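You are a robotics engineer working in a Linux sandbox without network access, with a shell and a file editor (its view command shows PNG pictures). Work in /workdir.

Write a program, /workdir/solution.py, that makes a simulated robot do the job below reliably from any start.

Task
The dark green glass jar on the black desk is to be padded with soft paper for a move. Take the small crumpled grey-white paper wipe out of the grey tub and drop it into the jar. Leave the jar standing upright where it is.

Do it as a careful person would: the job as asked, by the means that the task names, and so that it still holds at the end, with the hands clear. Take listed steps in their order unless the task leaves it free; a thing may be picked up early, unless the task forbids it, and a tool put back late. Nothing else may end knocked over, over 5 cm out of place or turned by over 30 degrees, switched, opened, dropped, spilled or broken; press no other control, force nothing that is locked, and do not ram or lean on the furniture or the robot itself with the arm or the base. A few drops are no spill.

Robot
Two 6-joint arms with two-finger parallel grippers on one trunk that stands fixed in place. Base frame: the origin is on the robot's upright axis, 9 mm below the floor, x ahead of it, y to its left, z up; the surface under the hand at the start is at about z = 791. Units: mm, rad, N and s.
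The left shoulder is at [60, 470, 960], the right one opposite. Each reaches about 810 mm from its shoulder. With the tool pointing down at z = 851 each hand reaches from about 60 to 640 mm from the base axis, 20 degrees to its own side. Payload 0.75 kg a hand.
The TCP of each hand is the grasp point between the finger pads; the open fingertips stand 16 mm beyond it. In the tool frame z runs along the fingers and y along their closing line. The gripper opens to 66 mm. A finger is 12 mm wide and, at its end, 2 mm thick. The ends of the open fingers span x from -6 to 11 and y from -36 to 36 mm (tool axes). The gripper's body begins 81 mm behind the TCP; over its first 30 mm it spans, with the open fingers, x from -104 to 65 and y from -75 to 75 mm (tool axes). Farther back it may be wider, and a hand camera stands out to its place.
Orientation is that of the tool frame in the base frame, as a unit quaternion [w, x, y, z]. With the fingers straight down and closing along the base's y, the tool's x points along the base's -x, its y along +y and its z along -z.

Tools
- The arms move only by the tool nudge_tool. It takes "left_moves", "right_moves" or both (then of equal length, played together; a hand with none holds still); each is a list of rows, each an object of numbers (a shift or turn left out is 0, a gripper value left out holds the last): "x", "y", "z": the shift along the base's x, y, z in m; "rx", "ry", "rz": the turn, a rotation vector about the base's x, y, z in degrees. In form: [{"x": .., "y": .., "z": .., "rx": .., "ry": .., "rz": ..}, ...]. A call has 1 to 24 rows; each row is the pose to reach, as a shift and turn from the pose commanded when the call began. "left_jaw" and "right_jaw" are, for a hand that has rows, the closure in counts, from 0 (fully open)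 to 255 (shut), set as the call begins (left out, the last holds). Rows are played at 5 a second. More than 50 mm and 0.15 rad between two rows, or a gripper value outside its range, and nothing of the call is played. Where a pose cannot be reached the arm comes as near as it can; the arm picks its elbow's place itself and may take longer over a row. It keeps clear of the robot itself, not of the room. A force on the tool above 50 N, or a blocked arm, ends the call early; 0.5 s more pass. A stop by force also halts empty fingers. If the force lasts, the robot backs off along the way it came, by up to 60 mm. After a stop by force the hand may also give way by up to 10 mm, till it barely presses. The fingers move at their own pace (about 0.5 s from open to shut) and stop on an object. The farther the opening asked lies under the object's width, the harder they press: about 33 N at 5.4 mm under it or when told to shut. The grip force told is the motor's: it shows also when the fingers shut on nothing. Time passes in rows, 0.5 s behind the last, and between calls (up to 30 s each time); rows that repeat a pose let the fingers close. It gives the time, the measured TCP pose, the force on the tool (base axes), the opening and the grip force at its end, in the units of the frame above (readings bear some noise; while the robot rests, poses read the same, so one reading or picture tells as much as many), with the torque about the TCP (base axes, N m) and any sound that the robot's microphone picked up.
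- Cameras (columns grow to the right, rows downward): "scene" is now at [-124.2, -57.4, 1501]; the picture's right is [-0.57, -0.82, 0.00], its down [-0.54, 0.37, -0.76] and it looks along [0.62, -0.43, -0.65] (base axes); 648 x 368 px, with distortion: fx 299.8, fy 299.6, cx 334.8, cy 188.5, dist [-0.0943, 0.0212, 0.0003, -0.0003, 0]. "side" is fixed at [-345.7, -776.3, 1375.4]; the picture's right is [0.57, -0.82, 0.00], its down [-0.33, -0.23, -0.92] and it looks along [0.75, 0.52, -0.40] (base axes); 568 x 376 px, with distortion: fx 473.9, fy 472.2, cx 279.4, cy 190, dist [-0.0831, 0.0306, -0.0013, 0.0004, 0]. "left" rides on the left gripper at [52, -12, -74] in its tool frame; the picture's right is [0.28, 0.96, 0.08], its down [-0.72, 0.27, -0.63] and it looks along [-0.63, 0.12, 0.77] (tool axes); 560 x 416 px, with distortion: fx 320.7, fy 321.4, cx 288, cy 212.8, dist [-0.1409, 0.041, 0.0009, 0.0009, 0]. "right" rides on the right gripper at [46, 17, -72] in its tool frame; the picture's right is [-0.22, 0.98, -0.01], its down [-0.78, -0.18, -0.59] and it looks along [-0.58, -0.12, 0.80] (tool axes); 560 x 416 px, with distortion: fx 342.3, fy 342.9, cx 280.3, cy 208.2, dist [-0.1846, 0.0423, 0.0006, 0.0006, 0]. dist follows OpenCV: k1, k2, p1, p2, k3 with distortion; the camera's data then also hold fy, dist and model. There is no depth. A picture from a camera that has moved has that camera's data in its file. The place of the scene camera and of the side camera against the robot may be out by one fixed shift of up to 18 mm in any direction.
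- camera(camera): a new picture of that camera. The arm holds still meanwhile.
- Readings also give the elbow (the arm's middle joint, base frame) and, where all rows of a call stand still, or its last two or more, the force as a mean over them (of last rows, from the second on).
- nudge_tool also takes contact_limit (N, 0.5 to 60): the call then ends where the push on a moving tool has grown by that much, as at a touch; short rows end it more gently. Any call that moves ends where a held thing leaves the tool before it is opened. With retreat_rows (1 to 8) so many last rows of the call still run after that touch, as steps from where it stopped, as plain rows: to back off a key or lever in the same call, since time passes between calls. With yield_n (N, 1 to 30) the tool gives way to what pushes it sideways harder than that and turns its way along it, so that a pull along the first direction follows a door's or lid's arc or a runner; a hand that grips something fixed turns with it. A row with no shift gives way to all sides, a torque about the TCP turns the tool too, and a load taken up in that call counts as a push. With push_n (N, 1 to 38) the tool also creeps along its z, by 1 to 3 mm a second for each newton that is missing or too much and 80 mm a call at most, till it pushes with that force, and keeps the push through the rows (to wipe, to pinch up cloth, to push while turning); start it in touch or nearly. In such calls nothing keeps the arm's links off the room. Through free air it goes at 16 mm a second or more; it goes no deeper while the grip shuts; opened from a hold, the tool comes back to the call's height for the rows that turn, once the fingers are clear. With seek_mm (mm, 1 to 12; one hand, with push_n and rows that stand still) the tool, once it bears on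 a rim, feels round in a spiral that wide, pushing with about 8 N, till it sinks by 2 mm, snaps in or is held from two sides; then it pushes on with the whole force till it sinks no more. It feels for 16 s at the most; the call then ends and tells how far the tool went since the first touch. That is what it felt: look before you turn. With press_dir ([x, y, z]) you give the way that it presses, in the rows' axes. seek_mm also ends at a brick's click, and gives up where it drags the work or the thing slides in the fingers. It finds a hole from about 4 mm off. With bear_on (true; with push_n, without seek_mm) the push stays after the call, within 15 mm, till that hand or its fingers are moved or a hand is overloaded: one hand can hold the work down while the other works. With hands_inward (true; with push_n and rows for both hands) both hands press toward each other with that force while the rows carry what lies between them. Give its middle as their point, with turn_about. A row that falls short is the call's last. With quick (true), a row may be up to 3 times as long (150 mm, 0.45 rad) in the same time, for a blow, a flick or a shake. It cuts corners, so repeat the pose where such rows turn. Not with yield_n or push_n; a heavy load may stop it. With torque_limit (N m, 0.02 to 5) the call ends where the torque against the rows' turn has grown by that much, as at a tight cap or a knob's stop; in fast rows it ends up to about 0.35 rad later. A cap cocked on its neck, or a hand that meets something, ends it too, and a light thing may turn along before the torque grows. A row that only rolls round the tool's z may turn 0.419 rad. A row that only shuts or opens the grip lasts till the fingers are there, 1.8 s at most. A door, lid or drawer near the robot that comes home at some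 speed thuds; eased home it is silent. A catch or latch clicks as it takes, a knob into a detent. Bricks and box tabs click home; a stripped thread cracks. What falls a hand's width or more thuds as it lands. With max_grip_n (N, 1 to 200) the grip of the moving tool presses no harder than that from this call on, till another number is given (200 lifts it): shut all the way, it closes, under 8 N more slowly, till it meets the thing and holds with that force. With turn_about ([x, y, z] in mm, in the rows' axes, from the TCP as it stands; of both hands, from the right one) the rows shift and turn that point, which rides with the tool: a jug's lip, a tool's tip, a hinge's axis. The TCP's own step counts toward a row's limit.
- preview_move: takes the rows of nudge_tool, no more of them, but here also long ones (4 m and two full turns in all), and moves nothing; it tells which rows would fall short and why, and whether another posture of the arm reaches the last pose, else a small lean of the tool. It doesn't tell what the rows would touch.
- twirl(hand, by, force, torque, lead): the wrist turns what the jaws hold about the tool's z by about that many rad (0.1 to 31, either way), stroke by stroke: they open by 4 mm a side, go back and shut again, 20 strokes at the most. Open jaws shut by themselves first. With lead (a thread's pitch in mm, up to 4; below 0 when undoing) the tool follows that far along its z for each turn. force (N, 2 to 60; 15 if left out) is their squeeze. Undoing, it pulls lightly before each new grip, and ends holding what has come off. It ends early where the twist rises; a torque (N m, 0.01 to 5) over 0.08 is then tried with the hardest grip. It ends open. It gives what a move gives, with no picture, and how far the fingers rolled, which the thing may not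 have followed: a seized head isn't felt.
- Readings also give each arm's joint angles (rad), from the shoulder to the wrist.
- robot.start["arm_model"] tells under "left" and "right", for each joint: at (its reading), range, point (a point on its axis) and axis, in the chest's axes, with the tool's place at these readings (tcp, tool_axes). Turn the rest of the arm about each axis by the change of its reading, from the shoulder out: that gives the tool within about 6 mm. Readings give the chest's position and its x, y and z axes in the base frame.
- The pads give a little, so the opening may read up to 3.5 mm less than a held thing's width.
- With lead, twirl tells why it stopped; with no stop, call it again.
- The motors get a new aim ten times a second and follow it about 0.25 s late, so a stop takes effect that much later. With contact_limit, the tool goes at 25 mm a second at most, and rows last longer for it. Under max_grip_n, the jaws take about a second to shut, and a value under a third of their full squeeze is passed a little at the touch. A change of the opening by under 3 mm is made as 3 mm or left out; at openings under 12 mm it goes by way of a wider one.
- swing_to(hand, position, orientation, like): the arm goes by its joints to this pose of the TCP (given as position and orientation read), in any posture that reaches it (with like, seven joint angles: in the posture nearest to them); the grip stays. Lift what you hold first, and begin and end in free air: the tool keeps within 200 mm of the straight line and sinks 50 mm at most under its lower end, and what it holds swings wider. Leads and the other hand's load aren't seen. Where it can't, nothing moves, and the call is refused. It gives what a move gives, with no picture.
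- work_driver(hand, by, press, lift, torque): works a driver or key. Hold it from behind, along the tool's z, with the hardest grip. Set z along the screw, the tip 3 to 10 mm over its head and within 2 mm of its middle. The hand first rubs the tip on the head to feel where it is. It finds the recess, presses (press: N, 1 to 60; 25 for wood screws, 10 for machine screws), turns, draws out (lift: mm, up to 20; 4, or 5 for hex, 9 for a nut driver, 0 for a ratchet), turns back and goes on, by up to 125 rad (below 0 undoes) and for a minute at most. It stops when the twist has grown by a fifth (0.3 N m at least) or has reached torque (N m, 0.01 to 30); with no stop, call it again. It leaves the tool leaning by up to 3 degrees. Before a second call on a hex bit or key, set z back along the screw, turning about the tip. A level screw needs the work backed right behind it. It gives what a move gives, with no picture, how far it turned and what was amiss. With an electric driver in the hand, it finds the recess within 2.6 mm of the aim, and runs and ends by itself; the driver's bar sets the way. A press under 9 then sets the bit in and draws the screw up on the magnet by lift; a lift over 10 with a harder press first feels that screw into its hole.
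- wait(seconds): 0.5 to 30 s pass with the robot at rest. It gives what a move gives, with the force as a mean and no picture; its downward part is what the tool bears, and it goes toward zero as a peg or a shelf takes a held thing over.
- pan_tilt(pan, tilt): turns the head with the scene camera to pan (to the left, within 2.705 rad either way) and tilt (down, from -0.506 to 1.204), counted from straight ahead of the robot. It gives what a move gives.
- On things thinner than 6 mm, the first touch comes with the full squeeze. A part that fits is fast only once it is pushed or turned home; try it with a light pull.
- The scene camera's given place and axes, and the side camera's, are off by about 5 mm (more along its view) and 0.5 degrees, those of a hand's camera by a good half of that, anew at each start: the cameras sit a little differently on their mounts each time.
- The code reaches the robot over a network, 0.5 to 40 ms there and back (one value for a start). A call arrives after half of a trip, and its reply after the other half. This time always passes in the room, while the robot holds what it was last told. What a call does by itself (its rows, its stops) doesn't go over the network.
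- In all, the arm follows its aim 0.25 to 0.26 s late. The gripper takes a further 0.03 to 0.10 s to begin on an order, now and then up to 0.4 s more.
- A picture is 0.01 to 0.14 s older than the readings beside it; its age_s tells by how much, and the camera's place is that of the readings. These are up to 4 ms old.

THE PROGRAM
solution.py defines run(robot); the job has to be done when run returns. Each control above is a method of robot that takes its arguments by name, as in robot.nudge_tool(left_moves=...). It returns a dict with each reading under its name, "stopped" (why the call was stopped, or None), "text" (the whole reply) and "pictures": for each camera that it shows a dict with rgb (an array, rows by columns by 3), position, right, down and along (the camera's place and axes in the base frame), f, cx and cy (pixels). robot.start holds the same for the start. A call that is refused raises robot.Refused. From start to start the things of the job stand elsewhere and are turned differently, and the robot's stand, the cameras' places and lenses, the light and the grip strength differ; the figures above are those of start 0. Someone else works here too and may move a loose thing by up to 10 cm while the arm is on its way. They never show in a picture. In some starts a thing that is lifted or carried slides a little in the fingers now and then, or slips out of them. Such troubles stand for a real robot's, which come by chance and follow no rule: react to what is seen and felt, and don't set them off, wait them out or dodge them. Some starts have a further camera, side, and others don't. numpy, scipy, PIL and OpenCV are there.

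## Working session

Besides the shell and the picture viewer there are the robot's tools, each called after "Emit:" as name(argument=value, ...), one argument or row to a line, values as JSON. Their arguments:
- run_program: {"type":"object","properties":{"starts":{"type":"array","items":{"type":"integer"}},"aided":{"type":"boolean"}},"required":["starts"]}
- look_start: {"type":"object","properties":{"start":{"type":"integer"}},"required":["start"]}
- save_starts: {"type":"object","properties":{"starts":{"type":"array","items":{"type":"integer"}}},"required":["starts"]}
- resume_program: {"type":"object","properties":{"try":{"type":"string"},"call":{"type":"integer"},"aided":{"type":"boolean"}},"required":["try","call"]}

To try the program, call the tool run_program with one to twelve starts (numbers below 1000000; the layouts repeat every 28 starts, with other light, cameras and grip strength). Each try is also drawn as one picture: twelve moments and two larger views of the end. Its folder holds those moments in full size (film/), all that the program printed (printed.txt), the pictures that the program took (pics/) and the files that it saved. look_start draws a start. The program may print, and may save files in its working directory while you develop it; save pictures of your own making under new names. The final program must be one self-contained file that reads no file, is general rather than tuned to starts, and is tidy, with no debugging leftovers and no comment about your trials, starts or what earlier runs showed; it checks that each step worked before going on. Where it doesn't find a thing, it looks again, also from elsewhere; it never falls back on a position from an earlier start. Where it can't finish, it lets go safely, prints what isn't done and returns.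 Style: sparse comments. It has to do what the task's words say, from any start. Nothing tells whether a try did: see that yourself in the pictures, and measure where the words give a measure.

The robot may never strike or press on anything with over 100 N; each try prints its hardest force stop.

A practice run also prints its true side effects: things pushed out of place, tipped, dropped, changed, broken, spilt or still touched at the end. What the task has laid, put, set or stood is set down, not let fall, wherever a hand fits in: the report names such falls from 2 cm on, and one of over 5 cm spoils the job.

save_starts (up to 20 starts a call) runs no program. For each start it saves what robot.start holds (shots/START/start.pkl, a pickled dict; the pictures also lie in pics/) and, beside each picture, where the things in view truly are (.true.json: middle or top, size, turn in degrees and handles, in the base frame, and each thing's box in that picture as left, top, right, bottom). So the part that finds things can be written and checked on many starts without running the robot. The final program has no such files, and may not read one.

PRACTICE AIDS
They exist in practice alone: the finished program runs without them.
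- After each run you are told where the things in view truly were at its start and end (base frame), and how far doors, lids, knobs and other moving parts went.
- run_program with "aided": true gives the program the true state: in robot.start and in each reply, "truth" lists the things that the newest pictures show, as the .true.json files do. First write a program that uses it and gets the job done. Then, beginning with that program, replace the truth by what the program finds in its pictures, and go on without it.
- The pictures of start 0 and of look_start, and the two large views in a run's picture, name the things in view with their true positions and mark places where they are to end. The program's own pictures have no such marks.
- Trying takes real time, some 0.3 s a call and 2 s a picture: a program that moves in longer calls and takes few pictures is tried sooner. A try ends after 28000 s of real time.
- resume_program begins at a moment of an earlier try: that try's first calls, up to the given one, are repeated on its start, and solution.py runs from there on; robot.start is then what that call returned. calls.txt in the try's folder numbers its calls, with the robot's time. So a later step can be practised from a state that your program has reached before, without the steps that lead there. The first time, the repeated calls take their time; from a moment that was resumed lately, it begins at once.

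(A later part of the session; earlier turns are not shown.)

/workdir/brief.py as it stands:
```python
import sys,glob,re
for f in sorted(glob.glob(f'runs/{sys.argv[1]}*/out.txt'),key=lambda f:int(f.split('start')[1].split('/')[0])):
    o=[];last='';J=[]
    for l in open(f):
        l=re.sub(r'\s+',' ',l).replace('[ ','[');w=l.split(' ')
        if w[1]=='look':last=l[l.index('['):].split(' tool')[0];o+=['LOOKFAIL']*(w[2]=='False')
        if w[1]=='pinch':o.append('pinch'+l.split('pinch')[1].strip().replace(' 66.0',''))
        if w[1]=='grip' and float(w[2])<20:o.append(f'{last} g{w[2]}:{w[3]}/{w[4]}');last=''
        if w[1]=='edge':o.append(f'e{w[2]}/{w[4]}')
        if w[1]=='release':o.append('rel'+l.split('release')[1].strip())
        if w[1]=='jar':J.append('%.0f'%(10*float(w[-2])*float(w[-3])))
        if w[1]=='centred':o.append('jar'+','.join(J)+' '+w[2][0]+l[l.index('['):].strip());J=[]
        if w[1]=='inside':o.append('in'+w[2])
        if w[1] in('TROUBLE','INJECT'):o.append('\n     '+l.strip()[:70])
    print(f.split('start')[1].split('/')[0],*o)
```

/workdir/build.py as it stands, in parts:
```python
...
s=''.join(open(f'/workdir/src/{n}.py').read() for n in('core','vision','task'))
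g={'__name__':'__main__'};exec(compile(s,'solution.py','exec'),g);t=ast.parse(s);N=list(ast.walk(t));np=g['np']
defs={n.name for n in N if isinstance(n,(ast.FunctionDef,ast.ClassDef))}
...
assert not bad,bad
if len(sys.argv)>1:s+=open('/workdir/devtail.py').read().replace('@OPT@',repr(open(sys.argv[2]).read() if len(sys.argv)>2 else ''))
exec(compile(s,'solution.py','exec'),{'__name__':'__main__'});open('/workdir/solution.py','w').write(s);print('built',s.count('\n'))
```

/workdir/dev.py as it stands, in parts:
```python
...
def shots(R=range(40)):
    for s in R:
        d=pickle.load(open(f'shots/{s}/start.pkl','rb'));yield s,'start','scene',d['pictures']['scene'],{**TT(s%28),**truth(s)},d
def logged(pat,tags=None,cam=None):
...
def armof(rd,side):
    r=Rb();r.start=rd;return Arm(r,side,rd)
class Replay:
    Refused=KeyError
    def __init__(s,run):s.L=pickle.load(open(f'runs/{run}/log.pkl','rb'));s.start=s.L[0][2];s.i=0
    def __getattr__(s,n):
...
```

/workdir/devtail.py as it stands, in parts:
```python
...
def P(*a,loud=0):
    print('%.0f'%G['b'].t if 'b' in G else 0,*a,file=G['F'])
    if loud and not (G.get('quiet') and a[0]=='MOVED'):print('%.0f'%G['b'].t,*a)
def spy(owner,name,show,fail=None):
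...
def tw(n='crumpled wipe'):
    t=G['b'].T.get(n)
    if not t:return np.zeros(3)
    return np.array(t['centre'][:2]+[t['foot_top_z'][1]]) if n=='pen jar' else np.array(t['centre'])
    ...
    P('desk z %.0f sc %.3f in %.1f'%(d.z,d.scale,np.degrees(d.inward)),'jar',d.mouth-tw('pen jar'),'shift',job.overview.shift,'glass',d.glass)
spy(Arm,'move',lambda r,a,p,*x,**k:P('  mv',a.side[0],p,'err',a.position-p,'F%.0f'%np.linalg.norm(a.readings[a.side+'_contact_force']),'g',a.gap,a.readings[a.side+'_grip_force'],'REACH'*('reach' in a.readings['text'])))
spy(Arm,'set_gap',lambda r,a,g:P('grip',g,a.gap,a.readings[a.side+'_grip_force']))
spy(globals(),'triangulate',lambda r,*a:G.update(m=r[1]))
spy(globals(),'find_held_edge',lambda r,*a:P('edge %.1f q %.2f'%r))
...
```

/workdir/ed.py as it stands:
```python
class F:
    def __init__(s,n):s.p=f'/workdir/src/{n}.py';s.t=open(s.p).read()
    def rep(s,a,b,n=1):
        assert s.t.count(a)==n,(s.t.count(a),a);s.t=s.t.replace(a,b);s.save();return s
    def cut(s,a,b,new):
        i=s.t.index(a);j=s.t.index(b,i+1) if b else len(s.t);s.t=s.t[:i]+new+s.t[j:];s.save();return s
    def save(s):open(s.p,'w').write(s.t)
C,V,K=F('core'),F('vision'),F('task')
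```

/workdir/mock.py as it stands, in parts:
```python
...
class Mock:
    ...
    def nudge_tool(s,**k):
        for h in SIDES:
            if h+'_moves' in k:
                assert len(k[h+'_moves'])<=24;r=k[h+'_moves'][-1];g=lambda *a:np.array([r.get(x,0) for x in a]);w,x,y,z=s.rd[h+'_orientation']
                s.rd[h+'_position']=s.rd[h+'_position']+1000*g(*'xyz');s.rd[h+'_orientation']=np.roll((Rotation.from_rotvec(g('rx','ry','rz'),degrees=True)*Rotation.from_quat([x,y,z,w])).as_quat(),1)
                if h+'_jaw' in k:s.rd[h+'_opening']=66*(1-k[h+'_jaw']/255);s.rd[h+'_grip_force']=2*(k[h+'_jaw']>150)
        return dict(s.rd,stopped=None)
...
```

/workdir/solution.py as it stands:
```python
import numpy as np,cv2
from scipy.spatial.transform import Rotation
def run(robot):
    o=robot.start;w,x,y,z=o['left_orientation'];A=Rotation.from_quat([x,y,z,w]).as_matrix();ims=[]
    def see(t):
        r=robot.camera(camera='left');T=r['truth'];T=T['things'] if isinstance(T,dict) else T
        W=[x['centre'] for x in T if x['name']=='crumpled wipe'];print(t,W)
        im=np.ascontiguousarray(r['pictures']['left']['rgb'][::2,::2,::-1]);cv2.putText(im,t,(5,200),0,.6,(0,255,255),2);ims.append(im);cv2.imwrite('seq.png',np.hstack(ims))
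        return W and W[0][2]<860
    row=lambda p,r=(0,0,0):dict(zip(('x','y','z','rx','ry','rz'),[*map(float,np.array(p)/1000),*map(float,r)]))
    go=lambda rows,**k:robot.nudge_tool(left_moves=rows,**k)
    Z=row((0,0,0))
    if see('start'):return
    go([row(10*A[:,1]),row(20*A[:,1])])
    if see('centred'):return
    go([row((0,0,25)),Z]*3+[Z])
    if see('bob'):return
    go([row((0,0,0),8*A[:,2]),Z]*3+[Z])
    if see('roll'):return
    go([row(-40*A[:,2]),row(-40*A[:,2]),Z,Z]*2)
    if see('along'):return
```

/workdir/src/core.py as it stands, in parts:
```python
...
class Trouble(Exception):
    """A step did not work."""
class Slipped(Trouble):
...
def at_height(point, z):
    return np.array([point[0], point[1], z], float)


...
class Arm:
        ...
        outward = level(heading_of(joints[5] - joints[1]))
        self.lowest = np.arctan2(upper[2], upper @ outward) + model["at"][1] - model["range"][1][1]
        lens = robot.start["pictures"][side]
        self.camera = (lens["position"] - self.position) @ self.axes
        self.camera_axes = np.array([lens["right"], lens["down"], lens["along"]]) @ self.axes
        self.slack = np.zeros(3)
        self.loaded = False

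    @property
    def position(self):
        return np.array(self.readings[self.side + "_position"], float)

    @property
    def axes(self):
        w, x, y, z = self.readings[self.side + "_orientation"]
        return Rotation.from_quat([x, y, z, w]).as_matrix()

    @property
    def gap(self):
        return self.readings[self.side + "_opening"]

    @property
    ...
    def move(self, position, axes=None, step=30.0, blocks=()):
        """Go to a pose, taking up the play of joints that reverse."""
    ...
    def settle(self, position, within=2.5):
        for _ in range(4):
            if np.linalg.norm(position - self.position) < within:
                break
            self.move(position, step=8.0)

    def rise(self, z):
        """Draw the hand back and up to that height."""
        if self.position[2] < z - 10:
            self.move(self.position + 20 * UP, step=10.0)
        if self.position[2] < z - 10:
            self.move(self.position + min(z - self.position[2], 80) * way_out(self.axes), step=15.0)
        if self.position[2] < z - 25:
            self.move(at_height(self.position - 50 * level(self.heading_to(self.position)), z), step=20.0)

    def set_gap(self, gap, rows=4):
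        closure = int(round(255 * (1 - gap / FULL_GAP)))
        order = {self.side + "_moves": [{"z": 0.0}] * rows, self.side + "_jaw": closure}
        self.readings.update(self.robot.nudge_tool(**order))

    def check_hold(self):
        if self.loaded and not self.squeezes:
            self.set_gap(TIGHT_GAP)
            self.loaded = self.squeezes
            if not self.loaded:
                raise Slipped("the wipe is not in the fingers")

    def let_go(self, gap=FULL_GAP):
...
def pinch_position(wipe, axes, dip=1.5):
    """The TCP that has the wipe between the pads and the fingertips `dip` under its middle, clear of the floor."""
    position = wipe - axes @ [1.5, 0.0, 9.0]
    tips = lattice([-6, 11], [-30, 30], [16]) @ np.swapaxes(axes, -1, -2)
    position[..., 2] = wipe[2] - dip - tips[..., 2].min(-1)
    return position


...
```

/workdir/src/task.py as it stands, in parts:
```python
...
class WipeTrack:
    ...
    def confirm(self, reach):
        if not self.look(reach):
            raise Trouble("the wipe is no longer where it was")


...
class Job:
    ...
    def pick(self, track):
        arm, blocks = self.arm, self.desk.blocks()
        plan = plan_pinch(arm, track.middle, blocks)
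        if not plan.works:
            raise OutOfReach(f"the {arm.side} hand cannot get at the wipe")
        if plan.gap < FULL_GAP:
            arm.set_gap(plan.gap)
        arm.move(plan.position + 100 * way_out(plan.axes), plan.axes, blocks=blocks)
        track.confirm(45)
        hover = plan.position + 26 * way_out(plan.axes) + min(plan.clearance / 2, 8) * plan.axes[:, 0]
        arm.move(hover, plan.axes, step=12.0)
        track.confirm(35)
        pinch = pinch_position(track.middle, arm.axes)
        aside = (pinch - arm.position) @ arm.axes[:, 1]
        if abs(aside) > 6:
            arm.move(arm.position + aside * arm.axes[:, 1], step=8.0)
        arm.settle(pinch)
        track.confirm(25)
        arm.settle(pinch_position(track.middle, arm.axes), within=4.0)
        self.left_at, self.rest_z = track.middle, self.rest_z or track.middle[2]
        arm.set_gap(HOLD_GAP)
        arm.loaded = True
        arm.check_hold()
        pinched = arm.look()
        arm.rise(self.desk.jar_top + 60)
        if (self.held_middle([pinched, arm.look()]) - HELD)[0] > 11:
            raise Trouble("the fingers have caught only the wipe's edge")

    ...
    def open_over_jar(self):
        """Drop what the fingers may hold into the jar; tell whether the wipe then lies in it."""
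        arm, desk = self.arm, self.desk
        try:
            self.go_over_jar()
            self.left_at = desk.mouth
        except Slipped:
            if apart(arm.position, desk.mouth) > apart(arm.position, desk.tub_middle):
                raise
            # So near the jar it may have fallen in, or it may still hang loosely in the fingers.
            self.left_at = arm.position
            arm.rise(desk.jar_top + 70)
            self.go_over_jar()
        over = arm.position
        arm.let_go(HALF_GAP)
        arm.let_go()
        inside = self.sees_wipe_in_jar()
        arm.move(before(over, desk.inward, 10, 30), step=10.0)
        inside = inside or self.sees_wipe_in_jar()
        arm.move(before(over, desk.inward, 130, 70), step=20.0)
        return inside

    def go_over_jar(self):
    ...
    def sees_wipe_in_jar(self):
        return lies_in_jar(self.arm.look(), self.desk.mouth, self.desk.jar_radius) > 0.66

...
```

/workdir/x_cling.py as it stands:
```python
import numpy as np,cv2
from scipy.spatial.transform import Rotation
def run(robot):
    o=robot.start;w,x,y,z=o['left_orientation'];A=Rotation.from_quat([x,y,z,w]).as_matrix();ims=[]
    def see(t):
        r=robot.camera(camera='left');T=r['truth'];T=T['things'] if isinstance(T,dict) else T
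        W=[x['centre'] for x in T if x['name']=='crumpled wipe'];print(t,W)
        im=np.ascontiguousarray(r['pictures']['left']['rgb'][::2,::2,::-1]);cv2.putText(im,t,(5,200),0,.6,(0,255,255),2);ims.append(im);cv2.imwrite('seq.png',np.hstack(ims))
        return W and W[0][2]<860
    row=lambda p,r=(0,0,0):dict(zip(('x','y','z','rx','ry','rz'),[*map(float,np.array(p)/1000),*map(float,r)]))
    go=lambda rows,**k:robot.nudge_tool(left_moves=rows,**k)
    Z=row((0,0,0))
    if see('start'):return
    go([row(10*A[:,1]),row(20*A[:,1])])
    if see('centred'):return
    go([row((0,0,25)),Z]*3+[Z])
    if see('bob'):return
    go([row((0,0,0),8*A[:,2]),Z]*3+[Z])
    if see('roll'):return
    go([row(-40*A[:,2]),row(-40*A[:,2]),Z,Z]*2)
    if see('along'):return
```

Emit:
resume_program(
  try="018_start108",
  call=43,
  aided=true,
)

```text
start 108: the program ran to its end; ended at 58 s after 9 calls; force stops 0; side effects: scrap is still touched; picture: runs/020_start108/film.png
truly, at the start (base frame, mm): crumpled wipe middle [413.0, -85.0, 787.0]; pen jar middle [693.0, 193.0, 835.0], turned -175.0 degrees; grey parts tub middle [391.0, -111.0, 817.0], turned -97.0 degrees; set list middle [451.0, 263.0, 773.0], its own corners [[311.0, 379.0, 772.0], [300.0, 161.0, 774.0], [591.0, 147.0, 772.0], [601.0, 365.0, 772.0]], 100% lying open; synthesizer high b key middle [476.0, 457.0, 880.0], turned to -0.0 degrees (shut 0.0, open 4.0); computer mouse middle [310.0, -368.0, 792.0], turned -93.0 degrees; synthesizer high a key middle [479.0, 482.0, 880.0], turned to -0.0 degrees (shut 0.0, open 4.0); synthesizer high a sharp key middle [522.0, 464.0, 890.0], turned to -0.0 degrees (shut 0.0, open 4.0); synthesizer high g key middle [482.0, 506.0,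 880.0], turned to -0.0 degrees (shut 0.0, open 4.0); synthesizer high g sharp key middle [525.0, 489.0, 890.0], turned to -0.0 degrees (shut 0.0, open 4.0); synthesizer power switch middle [638.0, 439.0, 971.0], turned to -0.0 degrees (shut 0.0, open 50.0); coiled data cable middle [613.0, 108.0, 774.0]; synthesizer volume knob middle [599.0, 474.0, 930.0], turned to 0.0 degrees (shut 0.0, open 270.0); synthesizer high f key middle [485.0, 531.0, 880.0], turned to -0.0 degrees (shut 0.0, open 4.0); synthesizer high f sharp key middle [527.0, 513.0, 890.0], turned to -0.0 degrees (shut 0.0, open 4.0)
truly, at the end (base frame, mm): crumpled wipe middle [705.0, 190.0, 922.0]; pen jar middle [693.0, 193.0, 835.0], turned -175.0 degrees; coiled data cable middle [613.0, 108.0, 774.0]; drinking glass middle [752.0, 295.0, 838.0], turned -96.0 degrees; synthesizer power switch middle [638.0, 439.0, 971.0], turned to -0.0 degrees (shut 0.0, open 50.0); set list middle [451.0, 263.0, 773.0], its own corners [[311.0, 379.0, 772.0], [300.0, 161.0, 774.0], [591.0, 147.0, 772.0], [601.0, 365.0, 772.0]], 100% lying open; travel flask middle [296.0, -865.0, 1146.0], turned -97.0 degrees; synthesizer tempo knob middle [655.0, 476.0, 974.0], turned to 0.0 degrees (shut 0.0, open 270.0); synthesizer volume knob middle [599.0, 474.0, 930.0], turned to 0.0 degrees (shut 0.0, open 270.0); modular synth power switch middle [738.0, 403.0, 1147.0], turned to -0.0 degrees (shut 0.0, open 50.0); modular synth pan knob middle [820.0, 379.0, 1143.0], turned to 135.0 degrees (shut 0.0, open 270.0); synthesizer high a sharp key middle [522.0, 464.0, 890.0], turned to -0.0 degrees (shut 0.0, open 4.0); laptop enter button middle [405.0, -696.0, 828.0], slid to -0.0 (shut 0.0, open 3.0); synthesizer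 high b key middle [476.0, 457.0, 880.0], turned to -0.0 degrees (shut 0.0, open 4.0); synthesizer high g sharp key middle [525.0, 489.0, 890.0], turned to -0.0 degrees (shut 0.0, open 4.0); synthesizer spread knob middle [661.0, 524.0, 974.0], turned to 270.0 degrees (shut 0.0, open 270.0)
truly, parts that move: synthesizer high b key turns from 0 (shut) to 4 (open) degrees: -0 at the start, -0 to -0 on the way, -0 at the end; synthesizer high a key turns from 0 (shut) to 4 (open) degrees: -0 at the start, -0 to -0 on the way, -0 at the end; synthesizer high a sharp key turns from 0 (shut) to 4 (open) degrees: -0 at the start, -0 to -0 on the way, -0 at the end; synthesizer high g key turns from 0 (shut) to 4 (open) degrees: -0 at the start, -0 to -0 on the way, -0 at the end; synthesizer high g sharp key turns from 0 (shut) to 4 (open) degrees: -0 at the start, -0 to -0 on the way, -0 at the end; synthesizer power switch turns from 0 (shut) to 50 (open) degrees: -0 at the start, -0 to -0 on the way, -0 at the end; synthesizer volume knob turns from 0 (shut) to 270 (open) degrees: 0 at the start, 0 to 0 on the way, 0 at the end; synthesizer high f key turns from 0 (shut) to 4 (open) degrees: -0 at the start, -0 to -0 on the way, -0 at the end
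start [[710.0, 212.0, 921.0]]
centred [[707.0, 193.0, 921.0]]
bob [[708.0, 191.0, 926.0]]
roll [[707.0, 192.0, 920.0]]
along [[705.0, 190.0, 922.0]]
```

View /workdir/runs/020_start108/seq.png

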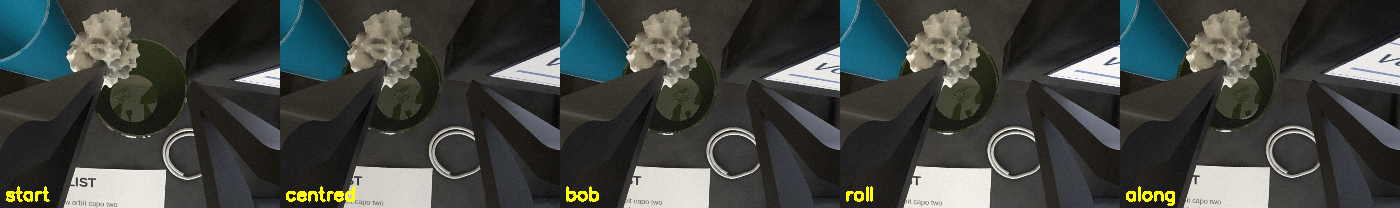

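```bash
cd /workdir && cat > an9.py <<'EOF'
exec(open('dev.py').read())
run,a0,a1=sys.argv[1],int(sys.argv[2]),int(sys.argv[3])
L=pickle.load(open(f'runs/{run}/log.pkl','rb'));rd=dict(L[0][2]);a=armof(rd,'left')
for i,(n,k,o) in enumerate(L[1:],1):
    rd.update({x:y for x,y in o.items() if x!='pictures'})
    if a0<=i<=a1:
        t=o.get('truth') or [];t=t['things'] if isinstance(t,dict) else t;W=[np.array(x['centre']) for x in t if x['name']=='crumpled wipe']
        print(i,n[:3]+n[n.index(':'):][:8],k.get('camera',''),'%.0f'%rd['time'],a.position.round(),'z',a.axes[:,2],'g',a.gap,(W[0],((W[0]-a.position)@a.axes).round()) if W else '')
EOF
python an9.py 018_start108 29 60
```

```text
29 cam:pick left 35 [384. -25. 962.] z [ 0.2 -0.3 -0.9] g 11.1 (array([384., -28., 935.]), array([ 6., -1., 27.]))
30 nud:go_over  40 [594. 231. 988.] z [ 0.6 -0.1 -0.8] g 11.0 (array([613., 218., 978.]), array([11., 11., 20.]))
31 cam:look_fo left 40 [594. 231. 988.] z [ 0.6 -0.1 -0.8] g 11.0 (array([613., 218., 979.]), array([11., 11., 19.]))
32 nud:look_fo  42 [675. 159. 976.] z [ 0.6 -0.1 -0.8] g 11.0 (array([691., 150., 967.]), array([ 9.,  7., 17.]))
33 cam:look_fo left 42 [675. 159. 976.] z [ 0.6 -0.1 -0.8] g 11.0 (array([691., 150., 967.]), array([ 9.,  7., 17.]))
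34 nud:centre_  44 [641. 202. 951.] z [ 0.6 -0.1 -0.8] g 10.9 (array([660., 189., 941.]), array([11., 10., 20.]))
35 nud:centre_  46 [641. 203. 951.] z [ 0.6 -0.1 -0.8] g 5.2 (array([661., 191., 942.]), array([12., 10., 20.]))
36 cam:centre_ left 46 [641. 203. 951.] z [ 0.6 -0.1 -0.8] g 5.2 (array([661., 191., 942.]), array([12., 10., 20.]))
37 nud:centre_  47 [670. 201. 954.] z [ 0.6 -0.1 -0.8] g 5.2 (array([690., 189., 946.]), array([12.,  9., 20.]))
38 cam:centre_ left 47 [670. 201. 954.] z [ 0.6 -0.1 -0.8] g 5.2 (array([690., 189., 946.]), array([12.,  9., 20.]))
39 nud:centre_  48 [680. 204. 928.] z [ 0.6 -0.1 -0.8] g 5.2 (array([700., 192., 919.]), array([11., 10., 20.]))
40 cam:centre_ left 48 [680. 204. 928.] z [ 0.6 -0.1 -0.8] g 5.2 (array([700., 192., 919.]), array([11., 10., 20.]))
41 nud:centre_  49 [683. 200. 930.] z [ 0.6 -0.1 -0.8] g 5.2 (array([703., 188., 921.]), array([11., 10., 20.]))
42 cam:centre_ left 49 [683. 200. 930.] z [ 0.6 -0.1 -0.8] g 5.2 (array([703., 187., 921.]), array([11., 11., 20.]))
43 nud:open_ov  51 [683. 200. 930.] z [ 0.6 -0.1 -0.8] g 47.9 (array([710., 212., 921.]), array([ 14., -15.,  22.]))
44 nud:open_ov  52 [683. 200. 930.] z [ 0.6 -0.1 -0.8] g 65.9 (array([711., 221., 922.]), array([ 15., -24.,  21.]))
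45 cam:sees_wi left 52 [683. 200. 930.] z [ 0.6 -0.1 -0.8] g 65.9 (array([711., 221., 922.]), array([ 15., -24.,  21.]))
46 nud:open_ov  54 [671. 203. 948.] z [ 0.6 -0.1 -0.8] g 65.9 (array([698., 225., 939.]), array([ 15., -25.,  22.]))
47 cam:sees_wi left 54 [671. 203. 948.] z [ 0.6 -0.1 -0.8] g 65.9 (array([698., 225., 939.]), array([ 15., -25.,  22.]))
48 nud:open_ov  56 [ 556.  215. 1009.] z [ 0.6 -0.1 -0.8] g 65.9 (array([ 586.,  237., 1001.]), array([ 17., -25.,  22.]))
49 cam:survey scene 56 [ 556.  215. 1009.] z [ 0.6 -0.1 -0.8] g 65.9 (array([ 586.,  237., 1001.]), array([ 17., -25.,  22.]))
50 nud:survey  61 [ 271.  450. 1115.] z [-0.  0. -1.] g 65.9 (array([581., 374.,  15.]), array([-351.,  -32., 1090.]))
51 nud:survey  62 [ 259.  460. 1119.] z [-0.1  0.  -1. ] g 65.9 (array([581., 374.,  15.]), array([-391.,  -82., 1082.]))
52 cam:survey scene 62 [ 259.  460. 1119.] z [-0.1  0.  -1. ] g 65.9 (array([581., 374.,  15.]), array([-391.,  -82., 1082.]))
53 nud:inspect  70 [326.   5. 988.] z [ 0.  -0.1 -1. ] g 65.9 (array([581., 374.,  15.]), array([229., 420., 959.]))
54 cam:inspect left 70 [326.   5. 988.] z [ 0.  -0.1 -1. ] g 65.9 (array([581., 374.,  15.]), array([229., 420., 959.]))
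55 nud:inspect  72 [566. 222. 992.] z [ 0.1 -0.1 -1. ] g 65.9 (array([581., 374.,  15.]), array([194., 144., 958.]))
56 cam:inspect left 72 [566. 222. 992.] z [ 0.1 -0.1 -1. ] g 65.9 (array([581., 374.,  15.]), array([194., 144., 958.]))
57 nud:inspect  76 [316. -13. 990.] z [ 0.  -0.1 -1. ] g 65.9 (array([581., 374.,  15.]), array([282., 426., 954.]))
58 cam:inspect left 76 [316. -13. 990.] z [ 0.  -0.1 -1. ] g 65.9 (array([581., 374.,  15.]), array([282., 426., 954.]))
59 nud:inspect  78 [454. 107. 991.] z [ 0.1 -0.  -1. ] g 65.9 (array([581., 374.,  15.]), array([138., 286., 969.]))
60 cam:inspect left 78 [454. 107. 991.] z [ 0.1 -0.  -1. ] g 65.9 (array([581., 374.,  15.]), array([138., 286., 969.]))
```

```bash
cd /workdir && python - <<'EOF'
s=open('x_cling.py').read()
s=s[:s.index("    if see('start')")]+'''    for g in (22,11,4):
        go([Z]*4,left_jaw=int(255*(1-g/66)));go([Z]*4,left_jaw=70)
        if see('reclose%d'%g):return
    go([row(10*A[:,1]),row(20*A[:,1])])
    go([row((-20*i,0,10*i)) for i in (1,2,3)])
    go([row(-90*A[:,2]),row(-90*A[:,2]),row(-60*A[:,2]),row(-30*A[:,2]),Z,Z],quick=True)
    if see('jerk'):return
    for n in range(3):
        go([row((0,0,0),-5*i*A[:,1]) for i in (1,2,3)]+[row((0,0,20),-15*A[:,1]),row((0,0,0),-15*A[:,1])])
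        if see('upright%d'%n):return
'''
open('solution.py','w').write(s)
EOF
```

```text
(no output)
```

Emit:
resume_program(
  try="018_start108",
  call=43,
  aided=true,
)

```text
start 108: the program ran to its end; ended at 67 s after 17 calls; force stops 0; side effects: none; picture: runs/021_start108/film.png
truly, at the start (base frame, mm): crumpled wipe middle [413.0, -85.0, 787.0]; pen jar middle [693.0, 193.0, 835.0], turned -175.0 degrees; grey parts tub middle [391.0, -111.0, 817.0], turned -97.0 degrees; set list middle [451.0, 263.0, 773.0], its own corners [[311.0, 379.0, 772.0], [300.0, 161.0, 774.0], [591.0, 147.0, 772.0], [601.0, 365.0, 772.0]], 100% lying open; synthesizer high b key middle [476.0, 457.0, 880.0], turned to -0.0 degrees (shut 0.0, open 4.0); computer mouse middle [310.0, -368.0, 792.0], turned -93.0 degrees; synthesizer high a key middle [479.0, 482.0, 880.0], turned to -0.0 degrees (shut 0.0, open 4.0); synthesizer high a sharp key middle [522.0, 464.0, 890.0], turned to -0.0 degrees (shut 0.0, open 4.0); synthesizer high g key middle [482.0, 506.0, 880.0], turned to -0.0 degrees (shut 0.0, open 4.0); synthesizer high g sharp key middle [525.0, 489.0, 890.0], turned to -0.0 degrees (shut 0.0, open 4.0); synthesizer power switch middle [638.0, 439.0, 971.0], turned to -0.0 degrees (shut 0.0, open 50.0); coiled data cable middle [613.0, 108.0, 774.0]; synthesizer volume knob middle [599.0, 474.0, 930.0], turned to 0.0 degrees (shut 0.0, open 270.0); synthesizer high f key middle [485.0, 531.0, 880.0], turned to -0.0 degrees (shut 0.0, open 4.0); synthesizer high f sharp key middle [527.0, 513.0, 890.0], turned to -0.0 degrees (shut 0.0, open 4.0)
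truly, at the end (base frame, mm): crumpled wipe middle [630.0, 268.0, 783.0]; pen jar middle [693.0, 193.0, 835.0], turned -175.0 degrees; coiled data cable middle [613.0, 108.0, 774.0]; drinking glass middle [752.0, 295.0, 838.0], turned -96.0 degrees; set list middle [451.0, 263.0, 773.0], its own corners [[311.0, 379.0, 772.0], [300.0, 161.0, 774.0], [590.0, 147.0, 772.0], [601.0, 365.0, 772.0]], 100% lying open; synthesizer volume knob middle [599.0, 474.0, 930.0], turned to 0.0 degrees (shut 0.0, open 270.0); synthesizer tempo knob middle [655.0, 476.0, 974.0], turned to 0.0 degrees (shut 0.0, open 270.0); travel flask middle [296.0, -865.0, 1146.0], turned -97.0 degrees; synthesizer high a sharp key middle [522.0, 464.0, 890.0], turned to -0.0 degrees (shut 0.0, open 4.0); modular synth power switch middle [738.0, 403.0, 1147.0], turned to -0.0 degrees (shut 0.0, open 50.0); synthesizer high b key middle [476.0, 457.0, 880.0], turned to -0.0 degrees (shut 0.0, open 4.0); synthesizer high g sharp key middle [525.0, 489.0, 890.0], turned to -0.0 degrees (shut 0.0, open 4.0); modular synth pan knob middle [820.0, 379.0, 1143.0], turned to 135.0 degrees (shut 0.0, open 270.0); synthesizer high a key middle [479.0, 482.0, 880.0], turned to -0.0 degrees (shut 0.0, open 4.0); laptop enter button middle [405.0, -696.0, 828.0], slid to -0.0 (shut 0.0, open 3.0); synthesizer spread knob middle [661.0, 524.0, 974.0], turned to 270.0 degrees (shut 0.0, open 270.0)
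truly, parts that move: synthesizer high b key turns from 0 (shut) to 4 (open) degrees: -0 at the start, -0 to -0 on the way, -0 at the end; synthesizer high a key turns from 0 (shut) to 4 (open) degrees: -0 at the start, -0 to -0 on the way, -0 at the end; synthesizer high a sharp key turns from 0 (shut) to 4 (open) degrees: -0 at the start, -0 to -0 on the way, -0 at the end; synthesizer high g key turns from 0 (shut) to 4 (open) degrees: -0 at the start, -0 to -0 on the way, -0 at the end; synthesizer high g sharp key turns from 0 (shut) to 4 (open) degrees: -0 at the start, -0 to -0 on the way, -0 at the end; synthesizer power switch turns from 0 (shut) to 50 (open) degrees: -0 at the start, -0 to -0 on the way, -0 at the end; synthesizer volume knob turns from 0 (shut) to 270 (open) degrees: 0 at the start, 0 to 0 on the way, 0 at the end; synthesizer high f key turns from 0 (shut) to 4 (open) degrees: -0 at the start, -0 to -0 on the way, -0 at the end
reclose22 [[710.0, 212.0, 921.0]]
reclose11 [[710.0, 213.0, 921.0]]
reclose4 [[710.0, 216.0, 922.0]]
jerk [[648.0, 194.0, 952.0]]
upright0 [[644.0, 199.0, 944.0]]
upright1 [[630.0, 268.0, 783.0]]
```

```bash
cd /workdir && cat > e5.py <<'EOF'
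from ed import *
C.rep('''    @property
    def shut(self):''','''    @property
    def upthrust(self):
        return self.readings[self.side + "_contact_force"][2]

    @property
    def shut(self):''')
C.rep('''    def rise(self, z):''','''    def touch_down(self, position, friction):
        """Feel for the ground just under that position, then come barely clear of it."""
        for _ in range(14):
            z = self.position[2]
            self.move(at_height(position, z - 3))
            sunk = z - self.position[2]
            if (self.upthrust > friction + 3 and sunk < 1) or self.position[2] < position[2] - 13:
                break
        ground = self.position[2]
        for _ in range(16):
            self.move(at_height(position, self.position[2] + 3))
            if self.position[2] > ground + 1.5:
                break

    def rise(self, z):''')
C.rep('''            self.set_gap(TIGHT_GAP)
            self.loaded = self.squeezes
            if not self.loaded:
                raise Slipped("the wipe is not in the fingers")
''','''@@''')
C.rep('''    def check_hold(self):
        if self.loaded and not self.squeezes:
@@''','''    def feels_wipe(self):
        self.set_gap(TIGHT_GAP)
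        self.loaded = self.squeezes
        return self.loaded

    def check_hold(self):
        if self.loaded and not self.squeezes and not self.feels_wipe():
            raise Slipped("the wipe is not in the fingers")
''')
K.rep('''        track.confirm(35)
''','''        friction = max(arm.upthrust, 6.0)
        track.confirm(35)
''')
K.rep("        arm.settle(pinch)\n","        arm.settle(pinch, within=4.0)\n")
K.rep("        arm.settle(pinch_position(track.middle, arm.axes), within=4.0)\n","        arm.touch_down(pinch_position(track.middle, arm.axes), friction)\n")
K.rep('''        inside = inside or self.sees_wipe_in_jar()
''','''        inside = inside or self.sees_wipe_in_jar()
        if arm.feels_wipe():
            raise Trouble("the wipe clings to a finger")
''')
EOF
python e5.py && python - <<'EOF'
s=open('devtail.py').read()
s=s.replace("spy(globals(),'triangulate'","spy(Arm,'touch_down',lambda r,a,p,f:P('touch',a.position-p,'tool',(tw()-a.position)@a.axes))\nspy(globals(),'triangulate'",1)
s=s.replace("'F%.0f'%np.linalg.norm(a.readings[a.side+'_contact_force'])","'F%.0f/%.0f'%(np.linalg.norm(a.readings[a.side+'_contact_force']),a.upthrust)")
open('devtail.py','w').write(s)
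s=open('brief.py').read()
s=s.replace("        if w[1]=='edge'","        if w[1]=='touch':o.append('td'+l[l.index('['):l.index(']')+1])\n        if w[1]=='edge'")
open('brief.py','w').write(s)
EOF
python build.py dev && python mock.py 016_start9
```

```text
built 1277
trouble Trouble('the wipe clings to a finger')
trouble Trouble('the wipe clings to a finger')
trouble Trouble('the wipe clings to a finger')
Not done: the wipe has not been put into the jar (the wipe clings to a finger).
```

```bash
cd /workdir && sed -i "s/2\*(k\[h+'_jaw'\]>150)/2*(150<k[h+'_jaw']<225)/" mock.py && python mock.py 016_start9
```

```text
The wipe is in the jar.
```

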